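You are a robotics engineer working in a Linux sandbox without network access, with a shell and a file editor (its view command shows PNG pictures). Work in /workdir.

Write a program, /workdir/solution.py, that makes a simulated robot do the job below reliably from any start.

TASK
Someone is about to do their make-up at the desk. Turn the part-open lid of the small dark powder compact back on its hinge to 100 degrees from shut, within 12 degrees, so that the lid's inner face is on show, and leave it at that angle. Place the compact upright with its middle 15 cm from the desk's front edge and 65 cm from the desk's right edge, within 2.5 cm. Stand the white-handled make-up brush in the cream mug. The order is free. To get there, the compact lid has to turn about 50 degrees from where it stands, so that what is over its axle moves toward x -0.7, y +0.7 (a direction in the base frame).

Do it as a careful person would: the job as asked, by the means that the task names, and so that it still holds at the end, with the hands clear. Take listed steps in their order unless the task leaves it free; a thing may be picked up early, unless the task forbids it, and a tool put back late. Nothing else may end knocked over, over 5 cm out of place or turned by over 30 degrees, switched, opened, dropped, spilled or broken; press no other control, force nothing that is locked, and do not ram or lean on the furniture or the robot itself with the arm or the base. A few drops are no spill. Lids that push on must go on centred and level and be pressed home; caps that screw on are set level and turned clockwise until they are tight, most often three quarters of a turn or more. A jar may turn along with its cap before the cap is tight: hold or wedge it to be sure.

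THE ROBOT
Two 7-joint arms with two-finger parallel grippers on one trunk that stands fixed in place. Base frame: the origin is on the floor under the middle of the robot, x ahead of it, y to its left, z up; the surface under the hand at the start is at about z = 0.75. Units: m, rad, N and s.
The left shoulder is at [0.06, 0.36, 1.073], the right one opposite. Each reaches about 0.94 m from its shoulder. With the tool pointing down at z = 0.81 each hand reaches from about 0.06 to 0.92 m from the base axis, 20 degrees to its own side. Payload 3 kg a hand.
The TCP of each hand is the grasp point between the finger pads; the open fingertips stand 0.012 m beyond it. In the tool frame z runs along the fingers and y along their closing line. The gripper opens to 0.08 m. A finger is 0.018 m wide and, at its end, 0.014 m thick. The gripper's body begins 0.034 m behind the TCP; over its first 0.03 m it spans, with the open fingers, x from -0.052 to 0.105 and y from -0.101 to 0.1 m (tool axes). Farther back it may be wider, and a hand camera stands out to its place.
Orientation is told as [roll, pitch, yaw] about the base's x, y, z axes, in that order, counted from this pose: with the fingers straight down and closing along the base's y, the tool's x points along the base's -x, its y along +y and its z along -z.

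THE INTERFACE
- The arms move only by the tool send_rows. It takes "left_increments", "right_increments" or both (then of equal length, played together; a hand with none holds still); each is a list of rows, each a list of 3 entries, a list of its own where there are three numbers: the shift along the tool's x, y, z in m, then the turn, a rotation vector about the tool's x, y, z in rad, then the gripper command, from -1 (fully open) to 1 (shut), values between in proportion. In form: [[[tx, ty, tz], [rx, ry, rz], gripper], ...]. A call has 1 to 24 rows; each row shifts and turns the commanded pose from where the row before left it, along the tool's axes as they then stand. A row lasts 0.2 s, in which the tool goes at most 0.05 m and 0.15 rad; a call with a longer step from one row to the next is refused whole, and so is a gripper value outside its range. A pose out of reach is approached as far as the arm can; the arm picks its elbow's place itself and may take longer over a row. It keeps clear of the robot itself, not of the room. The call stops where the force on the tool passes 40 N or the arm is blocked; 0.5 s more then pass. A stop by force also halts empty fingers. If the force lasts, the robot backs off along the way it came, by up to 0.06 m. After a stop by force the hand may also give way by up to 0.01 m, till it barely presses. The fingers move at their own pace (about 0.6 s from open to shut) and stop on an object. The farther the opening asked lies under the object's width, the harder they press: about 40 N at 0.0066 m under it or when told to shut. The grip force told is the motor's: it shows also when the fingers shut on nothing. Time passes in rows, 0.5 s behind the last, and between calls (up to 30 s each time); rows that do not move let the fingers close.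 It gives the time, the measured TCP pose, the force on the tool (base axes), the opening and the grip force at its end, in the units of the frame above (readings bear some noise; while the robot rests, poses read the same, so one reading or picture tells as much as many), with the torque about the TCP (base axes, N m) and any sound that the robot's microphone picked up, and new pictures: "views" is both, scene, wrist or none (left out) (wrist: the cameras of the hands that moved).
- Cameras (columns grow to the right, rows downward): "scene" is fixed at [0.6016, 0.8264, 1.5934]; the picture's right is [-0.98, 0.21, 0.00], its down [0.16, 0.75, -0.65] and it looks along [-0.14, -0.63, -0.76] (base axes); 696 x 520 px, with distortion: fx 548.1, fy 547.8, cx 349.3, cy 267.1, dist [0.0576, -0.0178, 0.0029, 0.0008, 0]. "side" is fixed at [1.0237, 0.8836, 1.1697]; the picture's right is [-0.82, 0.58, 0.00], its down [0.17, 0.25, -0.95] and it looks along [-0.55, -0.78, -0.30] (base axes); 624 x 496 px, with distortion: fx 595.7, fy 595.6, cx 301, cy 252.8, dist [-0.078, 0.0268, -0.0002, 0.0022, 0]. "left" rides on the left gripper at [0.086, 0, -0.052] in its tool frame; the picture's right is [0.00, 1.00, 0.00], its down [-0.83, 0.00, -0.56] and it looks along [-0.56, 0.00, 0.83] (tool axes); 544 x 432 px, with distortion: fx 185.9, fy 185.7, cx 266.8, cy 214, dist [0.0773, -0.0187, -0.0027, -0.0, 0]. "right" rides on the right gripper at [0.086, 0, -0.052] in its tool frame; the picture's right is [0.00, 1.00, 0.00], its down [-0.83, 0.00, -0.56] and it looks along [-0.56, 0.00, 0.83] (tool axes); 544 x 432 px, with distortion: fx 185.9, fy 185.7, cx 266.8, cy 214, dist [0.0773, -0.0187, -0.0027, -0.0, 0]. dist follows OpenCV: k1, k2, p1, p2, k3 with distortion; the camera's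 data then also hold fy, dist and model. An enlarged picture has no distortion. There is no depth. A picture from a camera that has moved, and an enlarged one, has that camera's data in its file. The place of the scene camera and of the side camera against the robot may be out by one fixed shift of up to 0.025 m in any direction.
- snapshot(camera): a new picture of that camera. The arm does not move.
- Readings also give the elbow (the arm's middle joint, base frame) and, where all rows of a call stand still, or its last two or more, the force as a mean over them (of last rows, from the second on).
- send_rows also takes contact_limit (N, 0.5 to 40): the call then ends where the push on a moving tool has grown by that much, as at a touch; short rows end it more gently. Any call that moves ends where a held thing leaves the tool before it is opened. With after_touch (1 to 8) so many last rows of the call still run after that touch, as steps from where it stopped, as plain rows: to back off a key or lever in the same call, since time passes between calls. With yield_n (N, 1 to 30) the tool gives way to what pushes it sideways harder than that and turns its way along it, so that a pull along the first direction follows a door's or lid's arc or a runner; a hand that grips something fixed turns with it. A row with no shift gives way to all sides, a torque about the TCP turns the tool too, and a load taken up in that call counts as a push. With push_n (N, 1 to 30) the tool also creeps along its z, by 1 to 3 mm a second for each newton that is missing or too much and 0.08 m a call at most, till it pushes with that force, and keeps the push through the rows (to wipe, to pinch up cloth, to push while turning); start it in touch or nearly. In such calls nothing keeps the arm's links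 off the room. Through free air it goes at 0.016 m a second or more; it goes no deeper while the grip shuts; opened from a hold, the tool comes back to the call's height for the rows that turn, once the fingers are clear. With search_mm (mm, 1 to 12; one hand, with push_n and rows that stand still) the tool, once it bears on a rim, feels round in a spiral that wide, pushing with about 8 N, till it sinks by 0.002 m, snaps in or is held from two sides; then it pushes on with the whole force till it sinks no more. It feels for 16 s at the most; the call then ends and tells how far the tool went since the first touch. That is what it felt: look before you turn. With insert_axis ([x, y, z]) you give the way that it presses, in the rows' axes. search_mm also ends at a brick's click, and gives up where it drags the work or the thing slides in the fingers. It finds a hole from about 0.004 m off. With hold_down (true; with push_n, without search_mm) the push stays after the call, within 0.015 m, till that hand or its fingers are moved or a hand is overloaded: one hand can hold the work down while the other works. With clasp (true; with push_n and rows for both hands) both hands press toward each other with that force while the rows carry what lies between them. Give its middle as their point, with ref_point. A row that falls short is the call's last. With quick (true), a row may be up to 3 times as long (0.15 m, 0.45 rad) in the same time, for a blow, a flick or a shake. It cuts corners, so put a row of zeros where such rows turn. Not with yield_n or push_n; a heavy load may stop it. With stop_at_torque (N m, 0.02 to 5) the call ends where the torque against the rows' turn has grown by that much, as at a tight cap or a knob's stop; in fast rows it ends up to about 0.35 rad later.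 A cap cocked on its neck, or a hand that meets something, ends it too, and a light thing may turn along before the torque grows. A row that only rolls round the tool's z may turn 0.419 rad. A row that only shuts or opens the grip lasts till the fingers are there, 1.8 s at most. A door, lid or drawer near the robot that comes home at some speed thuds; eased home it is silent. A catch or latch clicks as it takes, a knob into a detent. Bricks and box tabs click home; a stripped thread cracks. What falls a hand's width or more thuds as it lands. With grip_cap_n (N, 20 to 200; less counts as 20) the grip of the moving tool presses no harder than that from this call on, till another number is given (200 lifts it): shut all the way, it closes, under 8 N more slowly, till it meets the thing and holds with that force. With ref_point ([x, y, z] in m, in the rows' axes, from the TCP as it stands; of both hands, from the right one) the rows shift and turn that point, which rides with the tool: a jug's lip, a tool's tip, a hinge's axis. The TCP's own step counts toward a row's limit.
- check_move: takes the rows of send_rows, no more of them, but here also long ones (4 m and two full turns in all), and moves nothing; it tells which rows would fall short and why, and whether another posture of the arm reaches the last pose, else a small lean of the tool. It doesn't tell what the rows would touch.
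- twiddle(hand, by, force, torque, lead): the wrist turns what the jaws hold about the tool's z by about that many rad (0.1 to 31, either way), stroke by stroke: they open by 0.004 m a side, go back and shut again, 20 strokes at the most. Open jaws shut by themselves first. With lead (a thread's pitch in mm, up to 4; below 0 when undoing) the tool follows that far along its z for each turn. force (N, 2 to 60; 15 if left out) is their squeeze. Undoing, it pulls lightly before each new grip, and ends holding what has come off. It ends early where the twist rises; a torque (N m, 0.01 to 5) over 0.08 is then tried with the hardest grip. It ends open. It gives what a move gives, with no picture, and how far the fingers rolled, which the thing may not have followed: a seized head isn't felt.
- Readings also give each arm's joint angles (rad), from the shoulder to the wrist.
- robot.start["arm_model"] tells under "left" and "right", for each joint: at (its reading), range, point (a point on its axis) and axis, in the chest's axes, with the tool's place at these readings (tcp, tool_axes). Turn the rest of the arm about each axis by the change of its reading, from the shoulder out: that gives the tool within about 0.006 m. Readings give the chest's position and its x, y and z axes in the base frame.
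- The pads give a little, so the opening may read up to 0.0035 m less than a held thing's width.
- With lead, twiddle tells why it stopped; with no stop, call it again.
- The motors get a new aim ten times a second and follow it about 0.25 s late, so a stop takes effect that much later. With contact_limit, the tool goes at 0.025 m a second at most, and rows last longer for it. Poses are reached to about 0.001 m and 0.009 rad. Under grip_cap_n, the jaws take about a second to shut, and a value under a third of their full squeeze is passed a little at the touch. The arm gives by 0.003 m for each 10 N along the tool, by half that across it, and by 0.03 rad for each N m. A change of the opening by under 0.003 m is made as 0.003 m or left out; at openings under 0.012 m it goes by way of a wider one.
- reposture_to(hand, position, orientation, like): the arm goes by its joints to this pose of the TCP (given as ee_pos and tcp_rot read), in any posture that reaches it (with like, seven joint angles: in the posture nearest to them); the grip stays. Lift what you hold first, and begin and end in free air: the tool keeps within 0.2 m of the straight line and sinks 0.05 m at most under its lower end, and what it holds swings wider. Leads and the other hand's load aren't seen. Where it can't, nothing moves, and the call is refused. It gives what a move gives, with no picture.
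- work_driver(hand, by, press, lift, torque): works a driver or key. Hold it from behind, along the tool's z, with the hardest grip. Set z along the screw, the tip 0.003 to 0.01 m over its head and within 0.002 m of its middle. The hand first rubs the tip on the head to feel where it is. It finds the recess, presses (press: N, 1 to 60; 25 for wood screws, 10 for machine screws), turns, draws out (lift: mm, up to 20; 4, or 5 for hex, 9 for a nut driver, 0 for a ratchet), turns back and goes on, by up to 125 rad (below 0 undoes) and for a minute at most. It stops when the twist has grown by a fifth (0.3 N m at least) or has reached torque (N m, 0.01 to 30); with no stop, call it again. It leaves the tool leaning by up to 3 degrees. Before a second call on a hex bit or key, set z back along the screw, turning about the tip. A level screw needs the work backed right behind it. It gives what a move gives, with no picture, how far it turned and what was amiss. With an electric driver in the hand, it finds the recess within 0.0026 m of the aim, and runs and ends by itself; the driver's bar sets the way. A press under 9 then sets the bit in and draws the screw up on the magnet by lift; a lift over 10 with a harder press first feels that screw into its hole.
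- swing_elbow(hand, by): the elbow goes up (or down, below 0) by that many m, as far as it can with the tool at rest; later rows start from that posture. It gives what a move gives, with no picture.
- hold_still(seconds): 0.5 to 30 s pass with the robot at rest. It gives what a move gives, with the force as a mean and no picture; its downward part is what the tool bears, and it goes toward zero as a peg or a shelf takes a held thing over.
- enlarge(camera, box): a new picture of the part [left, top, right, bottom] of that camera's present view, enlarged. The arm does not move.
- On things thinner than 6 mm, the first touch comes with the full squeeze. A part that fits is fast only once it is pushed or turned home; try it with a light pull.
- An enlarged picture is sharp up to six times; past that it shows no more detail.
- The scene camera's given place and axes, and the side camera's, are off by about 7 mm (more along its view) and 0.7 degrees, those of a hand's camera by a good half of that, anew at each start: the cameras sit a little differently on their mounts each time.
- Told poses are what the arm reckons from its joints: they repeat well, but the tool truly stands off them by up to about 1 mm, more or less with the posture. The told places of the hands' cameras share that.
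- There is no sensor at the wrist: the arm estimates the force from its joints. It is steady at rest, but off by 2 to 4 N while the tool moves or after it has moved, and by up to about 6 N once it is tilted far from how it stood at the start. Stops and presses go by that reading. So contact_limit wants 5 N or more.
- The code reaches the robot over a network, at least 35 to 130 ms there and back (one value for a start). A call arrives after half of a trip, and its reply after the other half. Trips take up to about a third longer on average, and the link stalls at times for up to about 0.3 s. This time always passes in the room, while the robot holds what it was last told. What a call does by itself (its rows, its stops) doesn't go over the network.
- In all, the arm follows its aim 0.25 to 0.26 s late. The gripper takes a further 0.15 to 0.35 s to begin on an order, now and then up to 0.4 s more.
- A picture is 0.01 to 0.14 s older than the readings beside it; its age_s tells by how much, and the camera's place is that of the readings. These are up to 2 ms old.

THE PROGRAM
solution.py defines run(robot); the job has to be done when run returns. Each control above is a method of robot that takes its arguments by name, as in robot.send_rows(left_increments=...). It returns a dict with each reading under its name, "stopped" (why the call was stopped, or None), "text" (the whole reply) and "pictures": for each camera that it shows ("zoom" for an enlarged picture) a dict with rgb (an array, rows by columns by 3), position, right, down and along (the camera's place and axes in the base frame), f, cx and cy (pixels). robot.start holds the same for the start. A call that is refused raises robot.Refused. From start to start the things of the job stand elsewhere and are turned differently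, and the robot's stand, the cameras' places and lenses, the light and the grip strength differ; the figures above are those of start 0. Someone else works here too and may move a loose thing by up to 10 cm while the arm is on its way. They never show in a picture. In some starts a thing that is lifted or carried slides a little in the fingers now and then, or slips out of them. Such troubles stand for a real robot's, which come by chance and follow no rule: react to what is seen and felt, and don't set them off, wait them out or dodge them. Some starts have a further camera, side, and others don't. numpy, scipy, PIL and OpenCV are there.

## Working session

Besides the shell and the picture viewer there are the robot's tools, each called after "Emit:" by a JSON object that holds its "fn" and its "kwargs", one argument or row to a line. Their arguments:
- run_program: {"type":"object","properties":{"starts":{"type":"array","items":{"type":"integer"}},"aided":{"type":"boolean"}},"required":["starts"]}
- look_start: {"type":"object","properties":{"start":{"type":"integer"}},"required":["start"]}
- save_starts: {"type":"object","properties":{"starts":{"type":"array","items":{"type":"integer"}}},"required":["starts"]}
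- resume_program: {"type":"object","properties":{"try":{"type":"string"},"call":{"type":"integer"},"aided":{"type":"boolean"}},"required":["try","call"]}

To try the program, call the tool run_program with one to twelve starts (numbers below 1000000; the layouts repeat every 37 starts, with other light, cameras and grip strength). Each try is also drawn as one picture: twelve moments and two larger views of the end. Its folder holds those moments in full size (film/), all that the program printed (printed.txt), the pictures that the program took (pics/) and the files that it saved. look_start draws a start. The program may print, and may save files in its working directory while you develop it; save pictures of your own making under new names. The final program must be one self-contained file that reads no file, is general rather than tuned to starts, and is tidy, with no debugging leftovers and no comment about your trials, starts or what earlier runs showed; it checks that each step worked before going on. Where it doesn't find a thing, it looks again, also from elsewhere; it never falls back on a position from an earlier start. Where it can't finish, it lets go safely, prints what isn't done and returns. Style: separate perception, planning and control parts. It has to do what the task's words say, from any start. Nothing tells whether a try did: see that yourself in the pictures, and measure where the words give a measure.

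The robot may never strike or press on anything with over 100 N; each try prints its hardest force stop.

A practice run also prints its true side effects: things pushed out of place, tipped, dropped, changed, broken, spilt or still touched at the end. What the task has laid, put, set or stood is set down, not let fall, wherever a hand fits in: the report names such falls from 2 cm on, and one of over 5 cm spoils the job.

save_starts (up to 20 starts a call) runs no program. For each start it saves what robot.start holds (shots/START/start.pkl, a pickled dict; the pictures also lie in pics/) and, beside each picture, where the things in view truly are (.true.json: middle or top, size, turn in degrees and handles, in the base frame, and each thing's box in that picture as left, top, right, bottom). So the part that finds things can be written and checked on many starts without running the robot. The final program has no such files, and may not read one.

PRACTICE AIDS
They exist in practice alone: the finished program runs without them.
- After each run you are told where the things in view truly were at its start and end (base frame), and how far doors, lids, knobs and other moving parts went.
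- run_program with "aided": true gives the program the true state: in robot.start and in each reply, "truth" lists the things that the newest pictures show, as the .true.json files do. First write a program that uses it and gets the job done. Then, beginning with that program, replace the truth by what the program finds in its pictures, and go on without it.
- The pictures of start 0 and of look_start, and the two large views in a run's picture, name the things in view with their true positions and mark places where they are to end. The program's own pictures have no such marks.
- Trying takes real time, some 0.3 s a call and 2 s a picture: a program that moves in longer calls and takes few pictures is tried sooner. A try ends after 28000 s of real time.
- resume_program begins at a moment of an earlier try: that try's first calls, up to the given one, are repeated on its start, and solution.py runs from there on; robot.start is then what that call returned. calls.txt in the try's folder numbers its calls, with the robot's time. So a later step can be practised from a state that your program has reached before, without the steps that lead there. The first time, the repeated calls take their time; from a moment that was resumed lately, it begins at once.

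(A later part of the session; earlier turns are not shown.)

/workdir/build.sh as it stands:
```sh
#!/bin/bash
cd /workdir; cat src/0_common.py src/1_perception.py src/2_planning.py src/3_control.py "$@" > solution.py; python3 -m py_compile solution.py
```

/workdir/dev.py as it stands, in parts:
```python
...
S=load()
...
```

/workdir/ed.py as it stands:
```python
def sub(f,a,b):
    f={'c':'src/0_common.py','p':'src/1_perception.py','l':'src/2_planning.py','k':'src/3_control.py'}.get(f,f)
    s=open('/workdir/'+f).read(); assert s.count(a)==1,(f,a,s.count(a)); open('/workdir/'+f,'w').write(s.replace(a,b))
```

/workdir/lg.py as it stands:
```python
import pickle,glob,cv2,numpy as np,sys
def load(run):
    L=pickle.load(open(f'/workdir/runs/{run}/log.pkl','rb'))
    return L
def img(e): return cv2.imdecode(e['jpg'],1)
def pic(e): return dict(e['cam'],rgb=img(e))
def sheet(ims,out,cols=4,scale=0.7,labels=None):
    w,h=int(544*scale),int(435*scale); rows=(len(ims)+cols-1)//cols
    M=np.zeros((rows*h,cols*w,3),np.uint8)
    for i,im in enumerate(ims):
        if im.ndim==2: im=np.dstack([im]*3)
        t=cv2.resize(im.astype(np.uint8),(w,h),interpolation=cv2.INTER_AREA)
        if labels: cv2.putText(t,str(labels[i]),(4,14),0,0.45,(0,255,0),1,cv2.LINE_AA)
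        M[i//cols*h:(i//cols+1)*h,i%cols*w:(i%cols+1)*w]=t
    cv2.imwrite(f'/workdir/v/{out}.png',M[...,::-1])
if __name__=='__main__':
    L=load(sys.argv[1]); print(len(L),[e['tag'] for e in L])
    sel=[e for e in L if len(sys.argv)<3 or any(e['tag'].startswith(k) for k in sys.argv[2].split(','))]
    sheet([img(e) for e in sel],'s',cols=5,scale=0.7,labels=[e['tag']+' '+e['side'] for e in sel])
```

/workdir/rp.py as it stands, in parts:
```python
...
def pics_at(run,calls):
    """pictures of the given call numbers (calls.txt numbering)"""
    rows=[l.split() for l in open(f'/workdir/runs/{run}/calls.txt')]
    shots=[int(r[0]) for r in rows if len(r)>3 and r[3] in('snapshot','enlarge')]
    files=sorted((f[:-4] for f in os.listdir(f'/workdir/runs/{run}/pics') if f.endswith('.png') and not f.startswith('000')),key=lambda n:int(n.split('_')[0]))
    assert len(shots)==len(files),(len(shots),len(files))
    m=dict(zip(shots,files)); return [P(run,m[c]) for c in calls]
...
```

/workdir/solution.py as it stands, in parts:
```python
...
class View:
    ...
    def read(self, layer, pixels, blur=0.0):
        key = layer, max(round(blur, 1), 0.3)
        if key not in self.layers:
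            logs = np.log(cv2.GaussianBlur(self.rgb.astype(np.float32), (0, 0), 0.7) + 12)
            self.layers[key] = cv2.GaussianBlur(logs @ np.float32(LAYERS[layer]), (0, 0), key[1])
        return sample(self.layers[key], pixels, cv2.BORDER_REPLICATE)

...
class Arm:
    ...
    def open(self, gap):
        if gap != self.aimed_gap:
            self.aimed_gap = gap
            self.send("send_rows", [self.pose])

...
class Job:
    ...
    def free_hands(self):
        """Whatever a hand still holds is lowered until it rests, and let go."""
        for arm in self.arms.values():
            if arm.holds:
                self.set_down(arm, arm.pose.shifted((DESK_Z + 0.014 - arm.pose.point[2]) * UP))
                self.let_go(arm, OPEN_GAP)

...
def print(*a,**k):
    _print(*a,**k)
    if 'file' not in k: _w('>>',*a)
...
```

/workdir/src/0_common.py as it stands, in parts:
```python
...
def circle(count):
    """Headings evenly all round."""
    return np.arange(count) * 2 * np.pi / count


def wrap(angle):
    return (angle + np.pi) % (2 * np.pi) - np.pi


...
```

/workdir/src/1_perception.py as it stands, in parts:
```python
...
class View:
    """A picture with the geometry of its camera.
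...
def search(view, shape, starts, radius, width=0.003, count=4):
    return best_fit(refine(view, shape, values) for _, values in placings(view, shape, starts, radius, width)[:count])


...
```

Emit:
{"fn": "run_program", "kwargs": {
  "starts": [5,2,22,16],
  "aided": true
}}

```text
start 5: the program ran to its end; ended at 143 s after 118 calls; force stops 0; side effects: none; picture: runs/021_start5/film.png
truly, at the start (base frame, m): compact lid middle [0.776, -0.179, 0.791], turned to 49.9 degrees (shut 0.0, open 115.0); powder compact middle [0.789, -0.173, 0.757], turned 116.0 degrees; desk front top [0.67, -0.02, 0.75], turned -90.0 degrees; makeup brush middle [0.661, 0.286, 0.766], turned 80.0 degrees; mug middle [0.582, 0.132, 0.797], turned 178.0 degrees; bedside cabinet middle [1.198, -0.818, 0.25], turned -90.0 degrees
truly, at the end (base frame, m): compact lid middle [0.776, -0.179, 0.791], turned to 49.9 degrees (shut 0.0, open 115.0); powder compact middle [0.789, -0.173, 0.757], turned 116.0 degrees; desk front top [0.67, -0.02, 0.75], turned -90.0 degrees; makeup brush middle [0.598, 0.143, 0.834], turned 89.0 degrees; mug middle [0.582, 0.132, 0.797], turned 178.0 degrees; bedside cabinet middle [1.198, -0.818, 0.25], turned -90.0 degrees
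truly, parts that move: compact lid turns from 0 (shut) to 115 (open) degrees: 49.9 at the start, 49.9 to 49.9 on the way, 49.9 at the end; left desk drawer slides from 0 (shut) to 350 (open) mm: 0 at the start, 0 to 0 on the way, 0 at the end; right desk drawer slides from 0 (shut) to 350 (open) mm: 0 at the start, 0 to 0 on the way, 0 at the end; hand soap pump slides from 0 (shut) to 13 (open) mm: -0 at the start, -0 to -0 on the way, -0 at the end
   sees all but []
   sees all but []
   sees all but []
   sees all but []
stand_brush: done
   sees all but ['brush']
   sees all but []
   sees all but []
   sees all but []
Not done: the lid stands at 54 degrees; the compact is 19.8 cm from its place

start 2: the program ran to its end; ended at 165 s after 122 calls; force stops 0; side effects: none; picture: runs/021_start2/film.png
truly, at the start (base frame, m): compact lid middle [0.629, -0.129, 0.791], turned to 49.9 degrees (shut 0.0, open 115.0); powder compact middle [0.615, -0.131, 0.757], turned -82.0 degrees; desk front top [0.57, -0.07, 0.75], turned -90.0 degrees; makeup brush middle [0.489, 0.117, 0.766], turned 57.0 degrees; mug middle [0.667, 0.241, 0.797], turned -93.0 degrees; bedside cabinet middle [1.098, -0.868, 0.25], turned -90.0 degrees; pocket tissue pack middle [0.818, 0.352, 0.761], turned 10.0 degrees
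truly, at the end (base frame, m): compact lid middle [0.629, -0.129, 0.791], turned to 49.9 degrees (shut 0.0, open 115.0); powder compact middle [0.615, -0.131, 0.757], turned -82.0 degrees; desk front top [0.57, -0.07, 0.75], turned -90.0 degrees; makeup brush middle [0.681, 0.261, 0.834], turned 20.0 degrees; mug middle [0.667, 0.241, 0.797], turned -93.0 degrees; bedside cabinet middle [1.098, -0.868, 0.25], turned -90.0 degrees; sponge middle [0.53, 0.64, 0.766]
truly, parts that move: compact lid turns from 0 (shut) to 115 (open) degrees: 49.9 at the start, 49.9 to 49.9 on the way, 49.9 at the end; right desk drawer slides from 0 (shut) to 350 (open) mm: 0 at the start, 0 to 0 on the way, 0 at the end; hand soap pump slides from 0 (shut) to 13 (open) mm: -0 at the start, -0 to -0 on the way, -0 at the end; left desk drawer slides from 0 (shut) to 350 (open) mm: 0 at the start, 0 to 0 on the way, 0 at the end; surface cleaner trigger turns from 0 (shut) to 20 (open) degrees: -0 at the start, -0 to -0 on the way, -0 at the end
   sees all but []
   sees all but []
   sees all but []
   sees all but []
stand_brush: done
   sees all but []
   sees all but []
   sees all but []
   sees all but ['brush']
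Not done: the lid stands at 51 degrees; the compact is 8.7 cm from its place

start 22: the program ran to its end; ended at 167 s after 124 calls; force stops 0; side effects: none; picture: runs/021_start22/film.png
truly, at the start (base frame, m): compact lid middle [0.761, -0.033, 0.791], turned to 49.9 degrees (shut 0.0, open 115.0); powder compact middle [0.756, -0.02, 0.757], turned -158.0 degrees; desk front top [0.67, -0.07, 0.75], turned -90.0 degrees; makeup brush middle [0.682, 0.191, 0.766], turned -21.0 degrees; mug middle [0.751, 0.319, 0.797], turned -97.0 degrees; bedside cabinet middle [1.198, -0.868, 0.25], turned -90.0 degrees
truly, at the end (base frame, m): compact lid middle [0.761, -0.033, 0.791], turned to 49.9 degrees (shut 0.0, open 115.0); powder compact middle [0.756, -0.02, 0.757], turned -158.0 degrees; desk front top [0.67, -0.07, 0.75], turned -90.0 degrees; makeup brush middle [0.763, 0.346, 0.833], turned 28.0 degrees; mug middle [0.751, 0.319, 0.797], turned -97.0 degrees; bedside cabinet middle [1.198, -0.868, 0.25], turned -90.0 degrees; sponge middle [0.63, 0.64, 0.766]
truly, parts that move: compact lid turns from 0 (shut) to 115 (open) degrees: 49.9 at the start, 49.9 to 49.9 on the way, 49.9 at the end; right desk drawer slides from 0 (shut) to 350 (open) mm: 0 at the start, 0 to 0 on the way, 0 at the end; left desk drawer slides from 0 (shut) to 350 (open) mm: 0 at the start, 0 to 0 on the way, 0 at the end; hand soap pump slides from 0 (shut) to 13 (open) mm: -0 at the start, -0 to -0 on the way, -0 at the end
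   sees all but []
   sees all but []
   sees all but []
   sees all but ['compact']
stand_brush: done
   sees all but []
   sees all but []
   sees all but []
   sees all but ['compact']
Not done: the lid stands at 50 degrees; the compact is 7.2 cm from its place

start 16: the program ran to its end; ended at 139 s after 115 calls; force stops 0; side effects: none; picture: runs/021_start16/film.png
truly, at the start (base frame, m): compact lid middle [0.677, -0.328, 0.791], turned to 49.9 degrees (shut 0.0, open 115.0); powder compact middle [0.691, -0.331, 0.757], turned 78.0 degrees; desk front top [0.62, -0.12, 0.75], turned -90.0 degrees; makeup brush middle [0.612, -0.026, 0.766], turned -1.0 degrees; mug middle [0.677, 0.301, 0.797], turned 128.0 degrees; bedside cabinet middle [1.148, -0.918, 0.25], turned -90.0 degrees
truly, at the end (base frame, m): compact lid middle [0.677, -0.328, 0.791], turned to 49.9 degrees (shut 0.0, open 115.0); powder compact middle [0.691, -0.331, 0.757], turned 78.0 degrees; desk front top [0.62, -0.12, 0.75], turned -90.0 degrees; makeup brush middle [0.699, 0.293, 0.834], turned 22.0 degrees; mug middle [0.677, 0.301, 0.797], turned 128.0 degrees; sponge middle [0.58, 0.59, 0.766]
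truly, parts that move: compact lid turns from 0 (shut) to 115 (open) degrees: 49.9 at the start, 49.9 to 49.9 on the way, 49.9 at the end; left desk drawer slides from 0 (shut) to 350 (open) mm: 0 at the start, 0 to 0 on the way, 0 at the end; right desk drawer slides from 0 (shut) to 350 (open) mm: 0 at the start, 0 to 0 on the way, 0 at the end; surface cleaner trigger turns from 0 (shut) to 20 (open) degrees: -0 at the start, -0 to -0 on the way, -0 at the end; hand soap pump slides from 0 (shut) to 13 (open) mm: -0 at the start, -0 to -0 on the way, -0 at the end
   sees all but []
   sees all but []
   sees all but []
   sees all but []
stand_brush: done
   sees all but []
   sees all but []
   sees all but []
   sees all but []
Not done: the lid stands at 53 degrees; the compact is 23.4 cm from its place
```

```bash
cd /workdir && python3 - <<'EOF'
from ed import sub
sub('k','''        self.unseen = self.world.missing        # what the latest survey did not find
        self.close_look = None  # the compact as measured from close by, until it is touched
        self.missed = {}        # for each thing and check, where the check last failed to see the thing
''','''        self.unseen = self.world.missing    # what the latest survey did not find
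        self.close_look = None              # the compact as measured from close by, until it is touched
        self.missed = {}                    # for each thing and check, where the check last failed to see it
''')
sub('k','''        print(f"Stopped: {error}")
        job.free_hands()
''','''        print(f"Stopped: {error}")
        with suppress(Trouble):
            job.free_hands()
''')
sub('c','''from dataclasses import''','''from contextlib import suppress
from dataclasses import''')
EOF
./build.sh; python3 -m pyflakes solution.py 2>&1 | head; awk 'length>120' solution.py; tail -c 300 solution.py | cat -A | tail -4; python3 - <<'EOF'
import ast,re
src=open('/workdir/solution.py').read(); t=ast.parse(src)
names=[]
for n in ast.walk(t):
    if isinstance(n,(ast.FunctionDef,ast.ClassDef)): names.append(n.name)
for n in t.body:
    if isinstance(n,ast.Assign):
        for x in ast.walk(n.targets[0]):
            if isinstance(x,ast.Name): names.append(x.id)
print('used once:',[n for n in names if len(re.findall(r'\b'+n+r'\b',src))<2])
print(re.findall(r'truth|open\(["\']|pickle|start \d',src))
EOF
wc -l solution.py
```

```text
python3.13: No module named pyflakes
        with suppress(Trouble):$
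            job.free_hands()$
    shortfalls = job.shortfalls()$
    print("Not done: " + "; ".join(shortfalls) if shortfalls else "The job is done.")$
used once: ['run']
[]
1636 solution.py
```

Emit:
{"fn": "run_program", "kwargs": {
  "starts": [100,101,102,103,104,105,106,107,108,109,110,111]
}}

```text
start 100: the program ran to its end; ended at 188 s after 115 calls; force stops 0; side effects: none; picture: runs/022_start100/film.png
truly, at the start (base frame, m): compact lid middle [0.687, -0.189, 0.791], turned to 49.9 degrees (shut 0.0, open 115.0); powder compact middle [0.701, -0.188, 0.757], turned 95.0 degrees; desk front top [0.67, -0.02, 0.75], turned -90.0 degrees; makeup brush middle [0.687, 0.135, 0.766], turned -134.0 degrees; mug middle [0.67, 0.328, 0.797], turned 31.0 degrees; bedside cabinet middle [1.198, -0.818, 0.25], turned -90.0 degrees
truly, at the end (base frame, m): compact lid middle [0.647, 0.0, 0.795], turned to 99.6 degrees (shut 0.0, open 115.0); powder compact middle [0.687, 0.003, 0.757], turned 95.0 degrees; desk front top [0.67, -0.02, 0.75], turned -90.0 degrees; makeup brush middle [0.665, 0.327, 0.834], turned 28.0 degrees; mug middle [0.67, 0.328, 0.797], turned 31.0 degrees; bedside cabinet middle [1.198, -0.818, 0.25], turned -90.0 degrees; pocket tissue pack middle [0.918, 0.402, 0.761], turned 10.0 degrees; right desk drawer middle [0.74, -0.303, 0.649], slid to 0.0 (shut 0.0, open 0.35); left desk drawer middle [0.74, 0.346, 0.649], slid to 0.0 (shut 0.0, open 0.35); tissue middle [0.958, 0.229, 0.754], its own corners [[0.91, 0.329, 0.75], [0.879, 0.143, 0.754], [0.938, 0.212, 0.761], [1.047, 0.304, 0.751]], 85% lying open
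truly, parts that move: compact lid turns from 0 (shut) to 115 (open) degrees: 49.9 at the start, 49.9 to 99.6 on the way, 99.6 at the end; left desk drawer slides from 0 (shut) to 350 (open) mm: 0 at the start, 0 to 0 on the way, 0 at the end; right desk drawer slides from 0 (shut) to 350 (open) mm: 0 at the start, 0 to 0 on the way, 0 at the end; sprayer button slides from 0 (shut) to 4 (open) mm: -0 at the start, -0 to -0 on the way, -0 at the end
stand_brush: done
turn_lid: done
carry_compact: done
The job is done.

start 101: the program ran to its end; ended at 219 s after 132 calls; force stops 0; side effects: none; picture: runs/022_start101/film.png
truly, at the start (base frame, m): compact lid middle [0.594, -0.314, 0.791], turned to 49.9 degrees (shut 0.0, open 115.0); powder compact middle [0.608, -0.315, 0.757], turned 84.0 degrees; desk front top [0.57, -0.07, 0.75], turned -90.0 degrees; makeup brush middle [0.589, 0.081, 0.766], turned 12.0 degrees; mug middle [0.535, 0.342, 0.797], turned 108.0 degrees; bedside cabinet middle [1.098, -0.868, 0.25], turned -90.0 degrees; right desk drawer middle [0.64, -0.353, 0.649], slid to 0.0 (shut 0.0, open 0.35)
truly, at the end (base frame, m): compact lid middle [0.552, -0.061, 0.795], turned to 99.2 degrees (shut 0.0, open 115.0); powder compact middle [0.592, -0.059, 0.757], turned 93.0 degrees; desk front top [0.57, -0.07, 0.75], turned -90.0 degrees; makeup brush middle [0.552, 0.331, 0.834], turned 21.0 degrees; mug middle [0.536, 0.342, 0.797], turned 108.0 degrees; bedside cabinet middle [1.098, -0.868, 0.25], turned -90.0 degrees; pocket tissue pack middle [0.818, 0.352, 0.761], turned 10.0 degrees; right desk drawer middle [0.64, -0.353, 0.649], slid to 0.0 (shut 0.0, open 0.35); left desk drawer middle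 [0.64, 0.296, 0.649], slid to 0.0 (shut 0.0, open 0.35); tissue middle [0.858, 0.179, 0.754], its own corners [[0.81, 0.279, 0.75], [0.779, 0.093, 0.754], [0.838, 0.162, 0.761], [0.947, 0.254, 0.751]], 85% lying open
truly, parts that move: compact lid turns from 0 (shut) to 115 (open) degrees: 49.9 at the start, 49.8 to 99.2 on the way, 99.2 at the end; right desk drawer slides from 0 (shut) to 350 (open) mm: 0 at the start, 0 to 0 on the way, 0 at the end; left desk drawer slides from 0 (shut) to 350 (open) mm: 0 at the start, 0 to 0 on the way, 0 at the end; hand soap pump slides from 0 (shut) to 13 (open) mm: -0 at the start, -0 to -0 on the way, -0 at the end; sprayer button slides from 0 (shut) to 4 (open) mm: -0 at the start, -0 to -0 on the way, -0 at the end
stand_brush: done
turn_lid: the compact is not where it was
turn_lid: done
carry_compact: done
The job is done.

start 102: the program ran to its end; ended at 204 s after 137 calls; force stops 0; side effects: none; picture: runs/022_start102/film.png
truly, at the start (base frame, m): compact lid middle [0.72, -0.091, 0.791], turned to 49.9 degrees (shut 0.0, open 115.0); powder compact middle [0.707, -0.085, 0.757], turned -113.0 degrees; desk front top [0.62, -0.02, 0.75], turned -90.0 degrees; makeup brush middle [0.631, 0.136, 0.766], turned 24.0 degrees; mug middle [0.656, 0.457, 0.797], turned -144.0 degrees; bedside cabinet middle [1.148, -0.818, 0.25], turned -90.0 degrees
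truly, at the end (base frame, m): compact lid middle [0.676, -0.017, 0.794], turned to 103.5 degrees (shut 0.0, open 115.0); powder compact middle [0.638, 0.0, 0.757], turned -114.0 degrees; desk front top [0.62, -0.02, 0.75], turned -90.0 degrees; makeup brush middle [0.682, 0.472, 0.834], turned 17.0 degrees; mug middle [0.656, 0.457, 0.797], turned -144.0 degrees; bedside cabinet middle [1.148, -0.818, 0.25], turned -90.0 degrees; pocket tissue pack middle [0.868, 0.402, 0.761], turned 10.0 degrees; right desk drawer middle [0.69, -0.303, 0.649], slid to 0.0 (shut 0.0, open 0.35); tissue middle [0.908, 0.229, 0.754], its own corners [[0.86, 0.329, 0.75], [0.829, 0.143, 0.754], [0.888, 0.212, 0.761], [0.997, 0.304, 0.751]], 85% lying open
truly, parts that move: compact lid turns from 0 (shut) to 115 (open) degrees: 49.9 at the start, 49.8 to 103.5 on the way, 103.5 at the end; right desk drawer slides from 0 (shut) to 350 (open) mm: 0 at the start, 0 to 0 on the way, 0 at the end; left desk drawer slides from 0 (shut) to 350 (open) mm: 0 at the start, 0 to 0 on the way, 0 at the end; sprayer button slides from 0 (shut) to 4 (open) mm: -0 at the start, -0 to -0 on the way, -0 at the end; hand soap pump slides from 0 (shut) to 13 (open) mm: -0 at the start, -0 to -0 on the way, -0 at the end
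stand_brush: done
turn_lid: done
carry_compact: the compact did not get to its place
carry_compact: done
The job is done.

start 103: the program ran to its end; ended at 165 s after 106 calls; force stops 0; side effects: none; picture: runs/022_start103/film.png
truly, at the start (base frame, m): compact lid middle [0.653, -0.102, 0.791], turned to 49.9 degrees (shut 0.0, open 115.0); powder compact middle [0.667, -0.101, 0.757], turned 94.0 degrees; desk front top [0.57, -0.02, 0.75], turned -90.0 degrees; makeup brush middle [0.539, 0.137, 0.766], turned -140.0 degrees; mug middle [0.49, 0.304, 0.797], turned -4.0 degrees; bedside cabinet middle [1.098, -0.818, 0.25], turned -90.0 degrees
truly, at the end (base frame, m): compact lid middle [0.548, -0.003, 0.795], turned to 99.1 degrees (shut 0.0, open 115.0); powder compact middle [0.587, 0.001, 0.757], turned 94.0 degrees; desk front top [0.57, -0.02, 0.75], turned -90.0 degrees; makeup brush middle [0.485, 0.302, 0.834], turned 0.0 degrees; mug middle [0.49, 0.304, 0.797], turned -4.0 degrees; bedside cabinet middle [1.098, -0.818, 0.25], turned -90.0 degrees; pocket tissue pack middle [0.818, 0.402, 0.761], turned 10.0 degrees; right desk drawer middle [0.64, -0.303, 0.649], slid to 0.0 (shut 0.0, open 0.35); tissue middle [0.858, 0.229, 0.754], its own corners [[0.81, 0.329, 0.75], [0.779, 0.143, 0.754], [0.838, 0.212, 0.761], [0.947, 0.304, 0.751]], 85% lying open; left desk drawer middle [0.64, 0.346, 0.649], slid to 0.0 (shut 0.0, open 0.35)
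truly, parts that move: compact lid turns from 0 (shut) to 115 (open) degrees: 49.9 at the start, 49.9 to 99.1 on the way, 99.1 at the end; hand soap pump slides from 0 (shut) to 13 (open) mm: -0 at the start, -0 to -0 on the way, -0 at the end; right desk drawer slides from 0 (shut) to 350 (open) mm: 0 at the start, 0 to 0 on the way, 0 at the end; left desk drawer slides from 0 (shut) to 350 (open) mm: 0 at the start, 0 to 0 on the way, 0 at the end; sprayer button slides from 0 (shut) to 4 (open) mm: -0 at the start, -0 to -0 on the way, -0 at the end
stand_brush: done
turn_lid: done
carry_compact: done
The job is done.

start 104: the program ran to its end; ended at 191 s after 113 calls; force stops 0; side effects: none; picture: runs/022_start104/film.png
truly, at the start (base frame, m): compact lid middle [0.753, -0.158, 0.791], turned to 49.9 degrees (shut 0.0, open 115.0); powder compact middle [0.764, -0.15, 0.757], turned 125.0 degrees; desk front top [0.67, -0.07, 0.75], turned -90.0 degrees; makeup brush middle [0.702, 0.182, 0.766], turned -142.0 degrees; mug middle [0.762, 0.396, 0.797], turned 19.0 degrees; bedside cabinet middle [1.198, -0.868, 0.25], turned -90.0 degrees
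truly, at the end (base frame, m): compact lid middle [0.656, -0.077, 0.795], turned to 99.1 degrees (shut 0.0, open 115.0); powder compact middle [0.688, -0.054, 0.757], turned 126.0 degrees; desk front top [0.67, -0.07, 0.75], turned -90.0 degrees; makeup brush middle [0.757, 0.393, 0.834], turned 19.0 degrees; mug middle [0.762, 0.396, 0.797], turned 19.0 degrees; bedside cabinet middle [1.198, -0.868, 0.25], turned -90.0 degrees; pocket tissue pack middle [0.918, 0.352, 0.761], turned 10.0 degrees; right desk drawer middle [0.74, -0.353, 0.649], slid to 0.0 (shut 0.0, open 0.35); left desk drawer middle [0.74, 0.296, 0.649], slid to 0.0 (shut 0.0, open 0.35); tissue middle [0.958, 0.179, 0.754], its own corners [[0.91, 0.279, 0.75], [0.879, 0.093, 0.754], [0.938, 0.162, 0.761], [1.047, 0.254, 0.751]], 85% lying open
truly, parts that move: compact lid turns from 0 (shut) to 115 (open) degrees: 49.9 at the start, 49.8 to 99.1 on the way, 99.1 at the end; right desk drawer slides from 0 (shut) to 350 (open) mm: 0 at the start, 0 to 0 on the way, 0 at the end; left desk drawer slides from 0 (shut) to 350 (open) mm: 0 at the start, 0 to 0 on the way, 0 at the end; sprayer button slides from 0 (shut) to 4 (open) mm: -0 at the start, -0 to -0 on the way, -0 at the end
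stand_brush: done
turn_lid: done
carry_compact: done
The job is done.

start 105: the program ran to its end; ended at 206 s after 130 calls; force stops 0; side effects: none; picture: runs/022_start105/film.png
truly, at the start (base frame, m): compact lid middle [0.679, -0.07, 0.791], turned to 49.9 degrees (shut 0.0, open 115.0); powder compact middle [0.679, -0.056, 0.757], turned -178.0 degrees; desk front top [0.57, -0.12, 0.75], turned -90.0 degrees; makeup brush middle [0.567, 0.082, 0.766], turned 114.0 degrees; mug middle [0.488, 0.313, 0.797], turned 152.0 degrees; pocket tissue pack middle [0.818, 0.302, 0.761], turned 10.0 degrees; sponge middle [0.53, 0.59, 0.766]; left desk drawer middle [0.64, 0.246, 0.649], slid to 0.0 (shut 0.0, open 0.35)
truly, at the end (base frame, m): compact lid middle [0.58, -0.14, 0.794], turned to 101.1 degrees (shut 0.0, open 115.0); powder compact middle [0.588, -0.1, 0.757], turned 169.0 degrees; desk front top [0.57, -0.12, 0.75], turned -90.0 degrees; makeup brush middle [0.506, 0.318, 0.834], turned 70.0 degrees; mug middle [0.488, 0.313, 0.797], turned 152.0 degrees; bedside cabinet middle [1.098, -0.918, 0.25], turned -90.0 degrees; pocket tissue pack middle [0.818, 0.302, 0.761], turned 10.0 degrees; left desk drawer middle [0.64, 0.246, 0.649], slid to 0.0 (shut 0.0, open 0.35); right desk drawer middle [0.64, -0.403, 0.649], slid to 0.0 (shut 0.0, open 0.35); sponge middle [0.53, 0.59, 0.766]
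truly, parts that move: compact lid turns from 0 (shut) to 115 (open) degrees: 49.9 at the start, 49.5 to 101.1 on the way, 101.1 at the end; left desk drawer slides from 0 (shut) to 350 (open) mm: 0 at the start, 0 to 0 on the way, 0 at the end; right desk drawer slides from 0 (shut) to 350 (open) mm: 0 at the start, 0 to 0 on the way, 0 at the end; laptop lid turns from 0 (shut) to 135 (open) degrees: -0 at the start, -0 to -0 on the way, -0 at the end
stand_brush: done
turn_lid: done
carry_compact: the compact did not get to its place
carry_compact: done
The job is done.

start 106: the program ran to its end; ended at 189 s after 125 calls; force stops 0; side effects: none; picture: runs/022_start106/film.png
truly, at the start (base frame, m): compact lid middle [0.653, -0.236, 0.791], turned to 49.9 degrees (shut 0.0, open 115.0); powder compact middle [0.661, -0.225, 0.757], turned 143.0 degrees; desk front top [0.62, -0.12, 0.75], turned -90.0 degrees; makeup brush middle [0.511, 0.129, 0.766], turned 98.0 degrees; mug middle [0.659, 0.38, 0.797], turned 14.0 degrees; bedside cabinet middle [1.148, -0.918, 0.25], turned -90.0 degrees; pocket tissue pack middle [0.868, 0.302, 0.761], turned 10.0 degrees
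truly, at the end (base frame, m): compact lid middle [0.615, -0.13, 0.794], turned to 100.7 degrees (shut 0.0, open 115.0); powder compact middle [0.64, -0.098, 0.757], turned 142.0 degrees; desk front top [0.62, -0.12, 0.75], turned -90.0 degrees; makeup brush middle [0.654, 0.38, 0.834], turned 23.0 degrees; mug middle [0.659, 0.38, 0.797], turned 14.0 degrees; bedside cabinet middle [1.148, -0.918, 0.25], turned -90.0 degrees; pocket tissue pack middle [0.868, 0.302, 0.761], turned 10.0 degrees; left desk drawer middle [0.69, 0.246, 0.649], slid to 0.0 (shut 0.0, open 0.35); right desk drawer middle [0.69, -0.403, 0.649], slid to 0.0 (shut 0.0, open 0.35); sponge middle [0.58, 0.59, 0.766]
truly, parts that move: compact lid turns from 0 (shut) to 115 (open) degrees: 49.9 at the start, 49.8 to 100.7 on the way, 100.7 at the end; left desk drawer slides from 0 (shut) to 350 (open) mm: 0 at the start, 0 to 0 on the way, 0 at the end; right desk drawer slides from 0 (shut) to 350 (open) mm: 0 at the start, 0 to 0 on the way, 0 at the end
stand_brush: done
turn_lid: done
carry_compact: the compact is not where it was
carry_compact: done
The job is done.

start 107: the program ran to its end; ended at 166 s after 116 calls; force stops 0; side effects: none; picture: runs/022_start107/film.png
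truly, at the start (base frame, m): compact lid middle [0.734, -0.239, 0.791], turned to 49.9 degrees (shut 0.0, open 115.0); powder compact middle [0.737, -0.225, 0.757], turned 169.0 degrees; desk front top [0.67, -0.07, 0.75], turned -90.0 degrees; makeup brush middle [0.622, 0.199, 0.766], turned -119.0 degrees; mug middle [0.779, 0.12, 0.797], turned 89.0 degrees; bedside cabinet middle [1.198, -0.868, 0.25], turned -90.0 degrees; tissue middle [0.958, 0.179, 0.754], its own corners [[0.91, 0.279, 0.75], [0.879, 0.093, 0.754], [0.938, 0.162, 0.761], [1.047, 0.254, 0.751]], 85% lying open
truly, at the end (base frame, m): compact lid middle [0.68, -0.09, 0.795], turned to 99.5 degrees (shut 0.0, open 115.0); powder compact middle [0.688, -0.051, 0.757], turned 169.0 degrees; desk front top [0.67, -0.07, 0.75], turned -90.0 degrees; makeup brush middle [0.791, 0.099, 0.834], turned -6.0 degrees; mug middle [0.779, 0.12, 0.797], turned 89.0 degrees; bedside cabinet middle [1.198, -0.868, 0.25], turned -90.0 degrees; pocket tissue pack middle [0.918, 0.352, 0.761], turned 10.0 degrees; right desk drawer middle [0.74, -0.353, 0.649], slid to 0.0 (shut 0.0, open 0.35); left desk drawer middle [0.74, 0.296, 0.649], slid to 0.0 (shut 0.0, open 0.35); tissue middle [0.958, 0.179, 0.754], its own corners [[0.91, 0.279, 0.75], [0.879, 0.093, 0.754], [0.938, 0.162, 0.761], [1.047, 0.254, 0.751]], 85% lying open
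truly, parts that move: compact lid turns from 0 (shut) to 115 (open) degrees: 49.9 at the start, 49.8 to 99.5 on the way, 99.5 at the end; left desk drawer slides from 0 (shut) to 350 (open) mm: 0 at the start, 0 to 0 on the way, 0 at the end; right desk drawer slides from 0 (shut) to 350 (open) mm: 0 at the start, 0 to 0 on the way, 0 at the end; laptop lid turns from 0 (shut) to 135 (open) degrees: -0 at the start, -0 to -0 on the way, -0 at the end; sprayer button slides from 0 (shut) to 4 (open) mm: -0 at the start, -0 to -0 on the way, -0 at the end; hand soap pump slides from 0 (shut) to 13 (open) mm: -0 at the start, -0 to -0 on the way, -0 at the end
stand_brush: done
turn_lid: done
carry_compact: done
The job is done.

start 108: the program ran to its end; ended at 237 s after 158 calls; force stops 0; side effects: none; picture: runs/022_start108/film.png
truly, at the start (base frame, m): compact lid middle [0.694, -0.15, 0.791], turned to 49.9 degrees (shut 0.0, open 115.0); powder compact middle [0.68, -0.15, 0.757], turned -90.0 degrees; desk front top [0.62, -0.02, 0.75], turned -90.0 degrees; makeup brush middle [0.571, 0.105, 0.766], turned 144.0 degrees; mug middle [0.555, 0.353, 0.797], turned -40.0 degrees; bedside cabinet middle [1.148, -0.818, 0.25], turned -90.0 degrees; right desk drawer middle [0.69, -0.303, 0.649], slid to 0.0 (shut 0.0, open 0.35)
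truly, at the end (base frame, m): compact lid middle [0.679, -0.004, 0.794], turned to 101.3 degrees (shut 0.0, open 115.0); powder compact middle [0.638, -0.003, 0.757], turned -91.0 degrees; desk front top [0.62, -0.02, 0.75], turned -90.0 degrees; makeup brush middle [0.554, 0.367, 0.834], turned 17.0 degrees; mug middle [0.555, 0.354, 0.797], turned -40.0 degrees; bedside cabinet middle [1.148, -0.818, 0.25], turned -90.0 degrees; pocket tissue pack middle [0.868, 0.402, 0.761], turned 10.0 degrees; right desk drawer middle [0.69, -0.303, 0.649], slid to 0.0 (shut 0.0, open 0.35); tissue middle [0.908, 0.229, 0.754], its own corners [[0.86, 0.329, 0.75], [0.829, 0.143, 0.754], [0.888, 0.212, 0.761], [0.997, 0.304, 0.751]], 85% lying open; left desk drawer middle [0.69, 0.346, 0.649], slid to 0.0 (shut 0.0, open 0.35)
truly, parts that move: compact lid turns from 0 (shut) to 115 (open) degrees: 49.9 at the start, 30.8 to 101.3 on the way, 101.3 at the end; right desk drawer slides from 0 (shut) to 350 (open) mm: 0 at the start, 0 to 0 on the way, 0 at the end; left desk drawer slides from 0 (shut) to 350 (open) mm: 0 at the start, 0 to 0 on the way, 0 at the end
stand_brush: done
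turn_lid: the compact is not where it was
turn_lid: no plan can be reached
draw_compact: done
turn_lid: done
turn_lid: done
The job is done.

start 109: the program ran to its end; ended at 241 s after 184 calls; force stops 0; side effects: none; picture: runs/022_start109/film.png
truly, at the start (base frame, m): compact lid middle [0.668, -0.144, 0.791], turned to 49.9 degrees (shut 0.0, open 115.0); powder compact middle [0.654, -0.142, 0.757], turned -98.0 degrees; desk front top [0.62, -0.07, 0.75], turned -90.0 degrees; makeup brush middle [0.732, 0.036, 0.766], turned 69.0 degrees; mug middle [0.566, 0.099, 0.797], turned 83.0 degrees; bedside cabinet middle [1.148, -0.868, 0.25], turned -90.0 degrees; right desk drawer middle [0.69, -0.353, 0.649], slid to 0.0 (shut 0.0, open 0.35)
truly, at the end (base frame, m): compact lid middle [0.673, -0.07, 0.795], turned to 98.5 degrees (shut 0.0, open 115.0); powder compact middle [0.639, -0.051, 0.757], turned -119.0 degrees; desk front top [0.62, -0.07, 0.75], turned -90.0 degrees; makeup brush middle [0.561, 0.093, 0.834], turned 110.0 degrees; mug middle [0.566, 0.099, 0.797], turned 83.0 degrees; travel pot lid middle [0.83, 0.6, 0.783], turned -90.0 degrees; sponge middle [0.58, 0.64, 0.766]; travel pot middle [0.83, 0.6, 0.768], turned -90.0 degrees; pocket tissue pack middle [0.868, 0.352, 0.761], turned 10.0 degrees; travel pot lid middle [0.85, 0.67, 0.783], turned -90.0 degrees; small funnel middle [0.74, 0.74, 0.779], turned -90.0 degrees; crumpled tissue middle [0.922, -0.031, 0.757], its own corners [[0.855, -0.018, 0.76], [0.908, -0.095, 0.758], [0.988, -0.051, 0.756], [0.953, 0.036, 0.755]], 74% lying open; surface cleaner trigger middle [0.917, 0.796, 0.975], turned to -0.0 degrees (shut 0.0, open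 20.0)
truly, parts that move: compact lid turns from 0 (shut) to 115 (open) degrees: 49.9 at the start, 49.1 to 98.8 on the way, 98.5 at the end; right desk drawer slides from 0 (shut) to 350 (open) mm: 0 at the start, 0 to 0 on the way, 0 at the end; left desk drawer slides from 0 (shut) to 350 (open) mm: 0 at the start, 0 to 0 on the way, 0 at the end; laptop lid turns from 0 (shut) to 135 (open) degrees: -0 at the start, -0 to -0 on the way, -0 at the end; surface cleaner trigger turns from 0 (shut) to 20 (open) degrees: -0 at the start, -0 to -0 on the way, -0 at the end; sprayer button slides from 0 (shut) to 4 (open) mm: -0 at the start, -0 to -0 on the way, -0 at the end
stand_brush: done
turn_lid: the compact is not where it was
turn_lid: done
carry_compact: done
The job is done.

start 110: the program ran to its end; ended at 177 s after 110 calls; force stops 0; side effects: none; picture: runs/022_start110/film.png
truly, at the start (base frame, m): compact lid middle [0.717, -0.002, 0.791], turned to 49.9 degrees (shut 0.0, open 115.0); powder compact middle [0.73, -0.005, 0.757], turned 75.0 degrees; desk front top [0.62, -0.07, 0.75], turned -90.0 degrees; makeup brush middle [0.517, -0.059, 0.766], turned 82.0 degrees; mug middle [0.652, 0.42, 0.797], turned 170.0 degrees; right desk drawer middle [0.69, -0.353, 0.649], slid to 0.0 (shut 0.0, open 0.35)
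truly, at the end (base frame, m): compact lid middle [0.602, -0.042, 0.795], turned to 99.4 degrees (shut 0.0, open 115.0); powder compact middle [0.64, -0.052, 0.757], turned 75.0 degrees; desk front top [0.62, -0.07, 0.75], turned -90.0 degrees; makeup brush middle [0.683, 0.418, 0.833], turned 18.0 degrees; mug middle [0.653, 0.42, 0.797], turned 170.0 degrees; bedside cabinet middle [1.148, -0.868, 0.25], turned -90.0 degrees; pocket tissue pack middle [0.868, 0.352, 0.761], turned 10.0 degrees; tissue middle [0.908, 0.179, 0.754], its own corners [[0.86, 0.279, 0.75], [0.829, 0.093, 0.754], [0.888, 0.162, 0.761], [0.997, 0.254, 0.751]], 85% lying open
truly, parts that move: compact lid turns from 0 (shut) to 115 (open) degrees: 49.9 at the start, 49.7 to 99.7 on the way, 99.4 at the end; right desk drawer slides from 0 (shut) to 350 (open) mm: 0 at the start, 0 to 0 on the way, 0 at the end; left desk drawer slides from 0 (shut) to 350 (open) mm: 0 at the start, 0 to 0 on the way, 0 at the end; laptop lid turns from 0 (shut) to 135 (open) degrees: -0 at the start, -0 to -0 on the way, -0 at the end
stand_brush: done
turn_lid: done
carry_compact: there is no grasp on the compact
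draw_compact: done
The job is done.

start 111: the program ran to its end; ended at 168 s after 111 calls; force stops 0; side effects: none; picture: runs/022_start111/film.png
truly, at the start (base frame, m): compact lid middle [0.598, -0.146, 0.791], turned to 49.9 degrees (shut 0.0, open 115.0); powder compact middle [0.607, -0.156, 0.757], turned 43.0 degrees; desk front top [0.57, -0.02, 0.75], turned -90.0 degrees; makeup brush middle [0.494, 0.159, 0.766], turned -41.0 degrees; mug middle [0.597, 0.467, 0.797], turned 115.0 degrees; bedside cabinet middle [1.098, -0.818, 0.25], turned -90.0 degrees
truly, at the end (base frame, m): compact lid middle [0.562, 0.031, 0.795], turned to 99.1 degrees (shut 0.0, open 115.0); powder compact middle [0.589, 0.001, 0.757], turned 42.0 degrees; desk front top [0.57, -0.02, 0.75], turned -90.0 degrees; makeup brush middle [0.616, 0.458, 0.834], turned 43.0 degrees; mug middle [0.597, 0.467, 0.797], turned 116.0 degrees; bedside cabinet middle [1.098, -0.818, 0.25], turned -90.0 degrees; pocket tissue pack middle [0.818, 0.402, 0.761], turned 10.0 degrees; right desk drawer middle [0.64, -0.303, 0.649], slid to 0.0 (shut 0.0, open 0.35); tissue middle [0.858, 0.229, 0.754], its own corners [[0.81, 0.329, 0.75], [0.779, 0.143, 0.754], [0.838, 0.212, 0.761], [0.947, 0.304, 0.751]], 85% lying open; left desk drawer middle [0.64, 0.346, 0.649], slid to 0.0 (shut 0.0, open 0.35)
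truly, parts that move: compact lid turns from 0 (shut) to 115 (open) degrees: 49.9 at the start, 49.7 to 99.1 on the way, 99.1 at the end; hand soap pump slides from 0 (shut) to 13 (open) mm: -0 at the start, -0 to -0 on the way, -0 at the end; right desk drawer slides from 0 (shut) to 350 (open) mm: 0 at the start, 0 to 0 on the way, 0 at the end; left desk drawer slides from 0 (shut) to 350 (open) mm: 0 at the start, 0 to 0 on the way, 0 at the end
stand_brush: done
turn_lid: done
carry_compact: done
The job is done.
```

View /workdir/runs/022_start108/film.png

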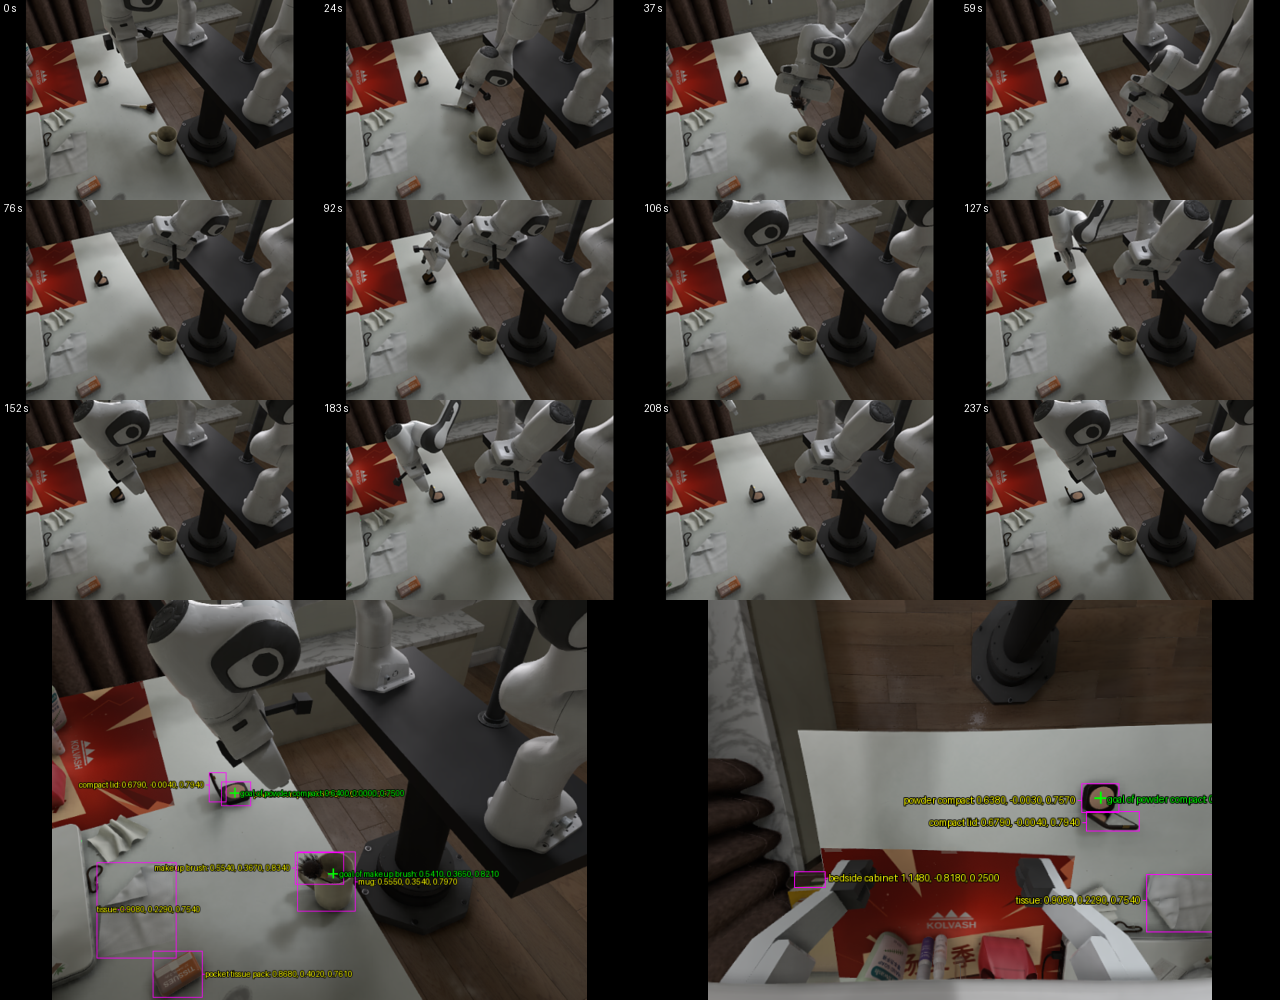

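```bash
cd /workdir && cp solution.py good_v1.py; sed -n 50,158p runs/022_start108/calls.txt | awk '{printf "%s:%s:%s ", $1,$2,$4}'
```

```text
50:70.4:check_move 51:75.8:send_rows 52:76.0:check_move 53:81.4:send_rows 54:83.5:send_rows 55:83.6:enlarge 56:84.3:snapshot 57:84.8:check_move 58:87.2:send_rows 59:87.3:snapshot 60:90.8:send_rows 61:90.8:snapshot 62:92.5:send_rows 63:92.7:check_move 64:98.0:send_rows 65:100.6:send_rows 66:100.8:check_move 67:106.2:send_rows 68:106.2:snapshot 69:106.3:snapshot 70:106.4:enlarge 71:106.8:enlarge 72:107.5:enlarge 73:112.2:check_move 74:117.6:send_rows 75:117.8:check_move 76:120.1:send_rows 77:120.2:enlarge 78:120.9:snapshot 79:121.5:check_move 80:123.3:send_rows 81:123.5:check_move 82:124.7:send_rows 83:124.7:enlarge 84:125.3:snapshot 85:125.7:check_move 86:127.1:send_rows 87:127.1:snapshot 88:130.6:send_rows 89:130.6:snapshot 90:132.5:send_rows 91:133.6:hold_still 92:136.4:send_rows 93:137.6:send_rows 94:138.6:hold_still 95:140.2:send_rows 96:140.4:check_move 97:143.7:send_rows 98:144.0:check_move 99:149.1:send_rows 100:149.2:snapshot 101:149.2:snapshot 102:149.3:enlarge 103:149.7:enlarge 104:150.5:enlarge 105:151.8:check_move 106:157.2:send_rows 107:157.4:check_move 108:162.8:send_rows 109:165.1:send_rows 110:165.2:enlarge 111:165.8:snapshot 112:166.3:check_move 113:169.2:send_rows 114:169.3:snapshot 115:172.5:send_rows 116:172.6:snapshot 117:174.4:send_rows 118:175.4:hold_still 119:179.0:send_rows 120:180.2:send_rows 121:181.2:hold_still 122:182.8:send_rows 123:183.0:check_move 124:188.3:send_rows 125:191.5:send_rows 126:191.7:check_move 127:197.0:send_rows 128:197.1:snapshot 129:197.1:snapshot 130:197.2:enlarge 131:197.5:enlarge 132:198.1:enlarge 133:202.0:check_move 134:207.4:send_rows 135:207.6:check_move 136:210.7:send_rows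 137:210.7:enlarge 138:211.4:snapshot 139:211.7:check_move 140:213.5:send_rows 141:213.5:snapshot 142:216.8:send_rows 143:216.9:snapshot 144:218.8:send_rows 145:219.8:hold_still 146:223.3:send_rows 147:224.5:send_rows 148:225.5:hold_still 149:227.1:send_rows 150:227.3:check_move 151:230.6:send_rows 152:230.8:check_move 153:236.2:send_rows 154:236.2:snapshot 155:236.3:snapshot 156:236.4:enlarge 157:236.6:enlarge 158:237.2:enlarge 
```

```bash
cd /workdir && cat > t8.py <<'EOF'
from rp import *
from lg import sheet
run='022_start108'; ims=[];lab=[]
for c,p,near in zip((83,104,110,132,137),pics_at(run,(83,104,110,132,137)),[(0.72,-0.1)]+[(0.64,0)]*4):
    v=S.View(p); out=[]
    for lid in (30,50,80):
        f=S.search(v,S.COMPACT_SHAPE,[(*near,h,np.radians(lid)) for h in S.circle(24)],0.048,0.004,5); t=f.thing
        out.append(f'{t.x:.3f} {t.y:.3f} h{np.degrees(S.wrap(t.heading)):.0f} lid {np.degrees(t.lid):.0f} m{f.match:.2f} merit {f.merit:.0f}')
    print(c,' | '.join(out)); ims.append(p['rgb']); lab.append(str(c))
ims.append(pics_at(run,(116,))[0]['rgb']); lab.append('116')
sheet(ims,'s',cols=3,scale=0.6,labels=lab)
EOF
python3 t8.py
```

```text
83 0.768 -0.120 h15 lid 30 m0.02 merit -22 | 0.768 -0.120 h30 lid 50 m0.02 merit -22 | 0.768 -0.120 h0 lid 80 m0.02 merit -22
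104 0.642 0.000 h-174 lid 29 m0.98 merit 101 | 0.643 -0.001 h-87 lid 25 m0.66 merit 35 | 0.644 -0.001 h-88 lid 79 m0.60 merit 25
110 0.635 0.003 h-178 lid 35 m0.98 merit 72 | 0.635 0.003 h-178 lid 35 m0.98 merit 72 | 0.637 0.006 h97 lid 63 m0.57 merit 30
132 0.643 -0.001 h177 lid 24 m0.76 merit 61 | 0.643 -0.001 h-177 lid 44 m0.76 merit 70 | 0.643 -0.001 h178 lid 70 m0.95 merit 136
137 0.639 -0.008 h94 lid 11 m0.84 merit 53 | 0.638 -0.009 h-180 lid 40 m0.74 merit 55 | 0.638 -0.009 h-180 lid 70 m0.98 merit 131
```

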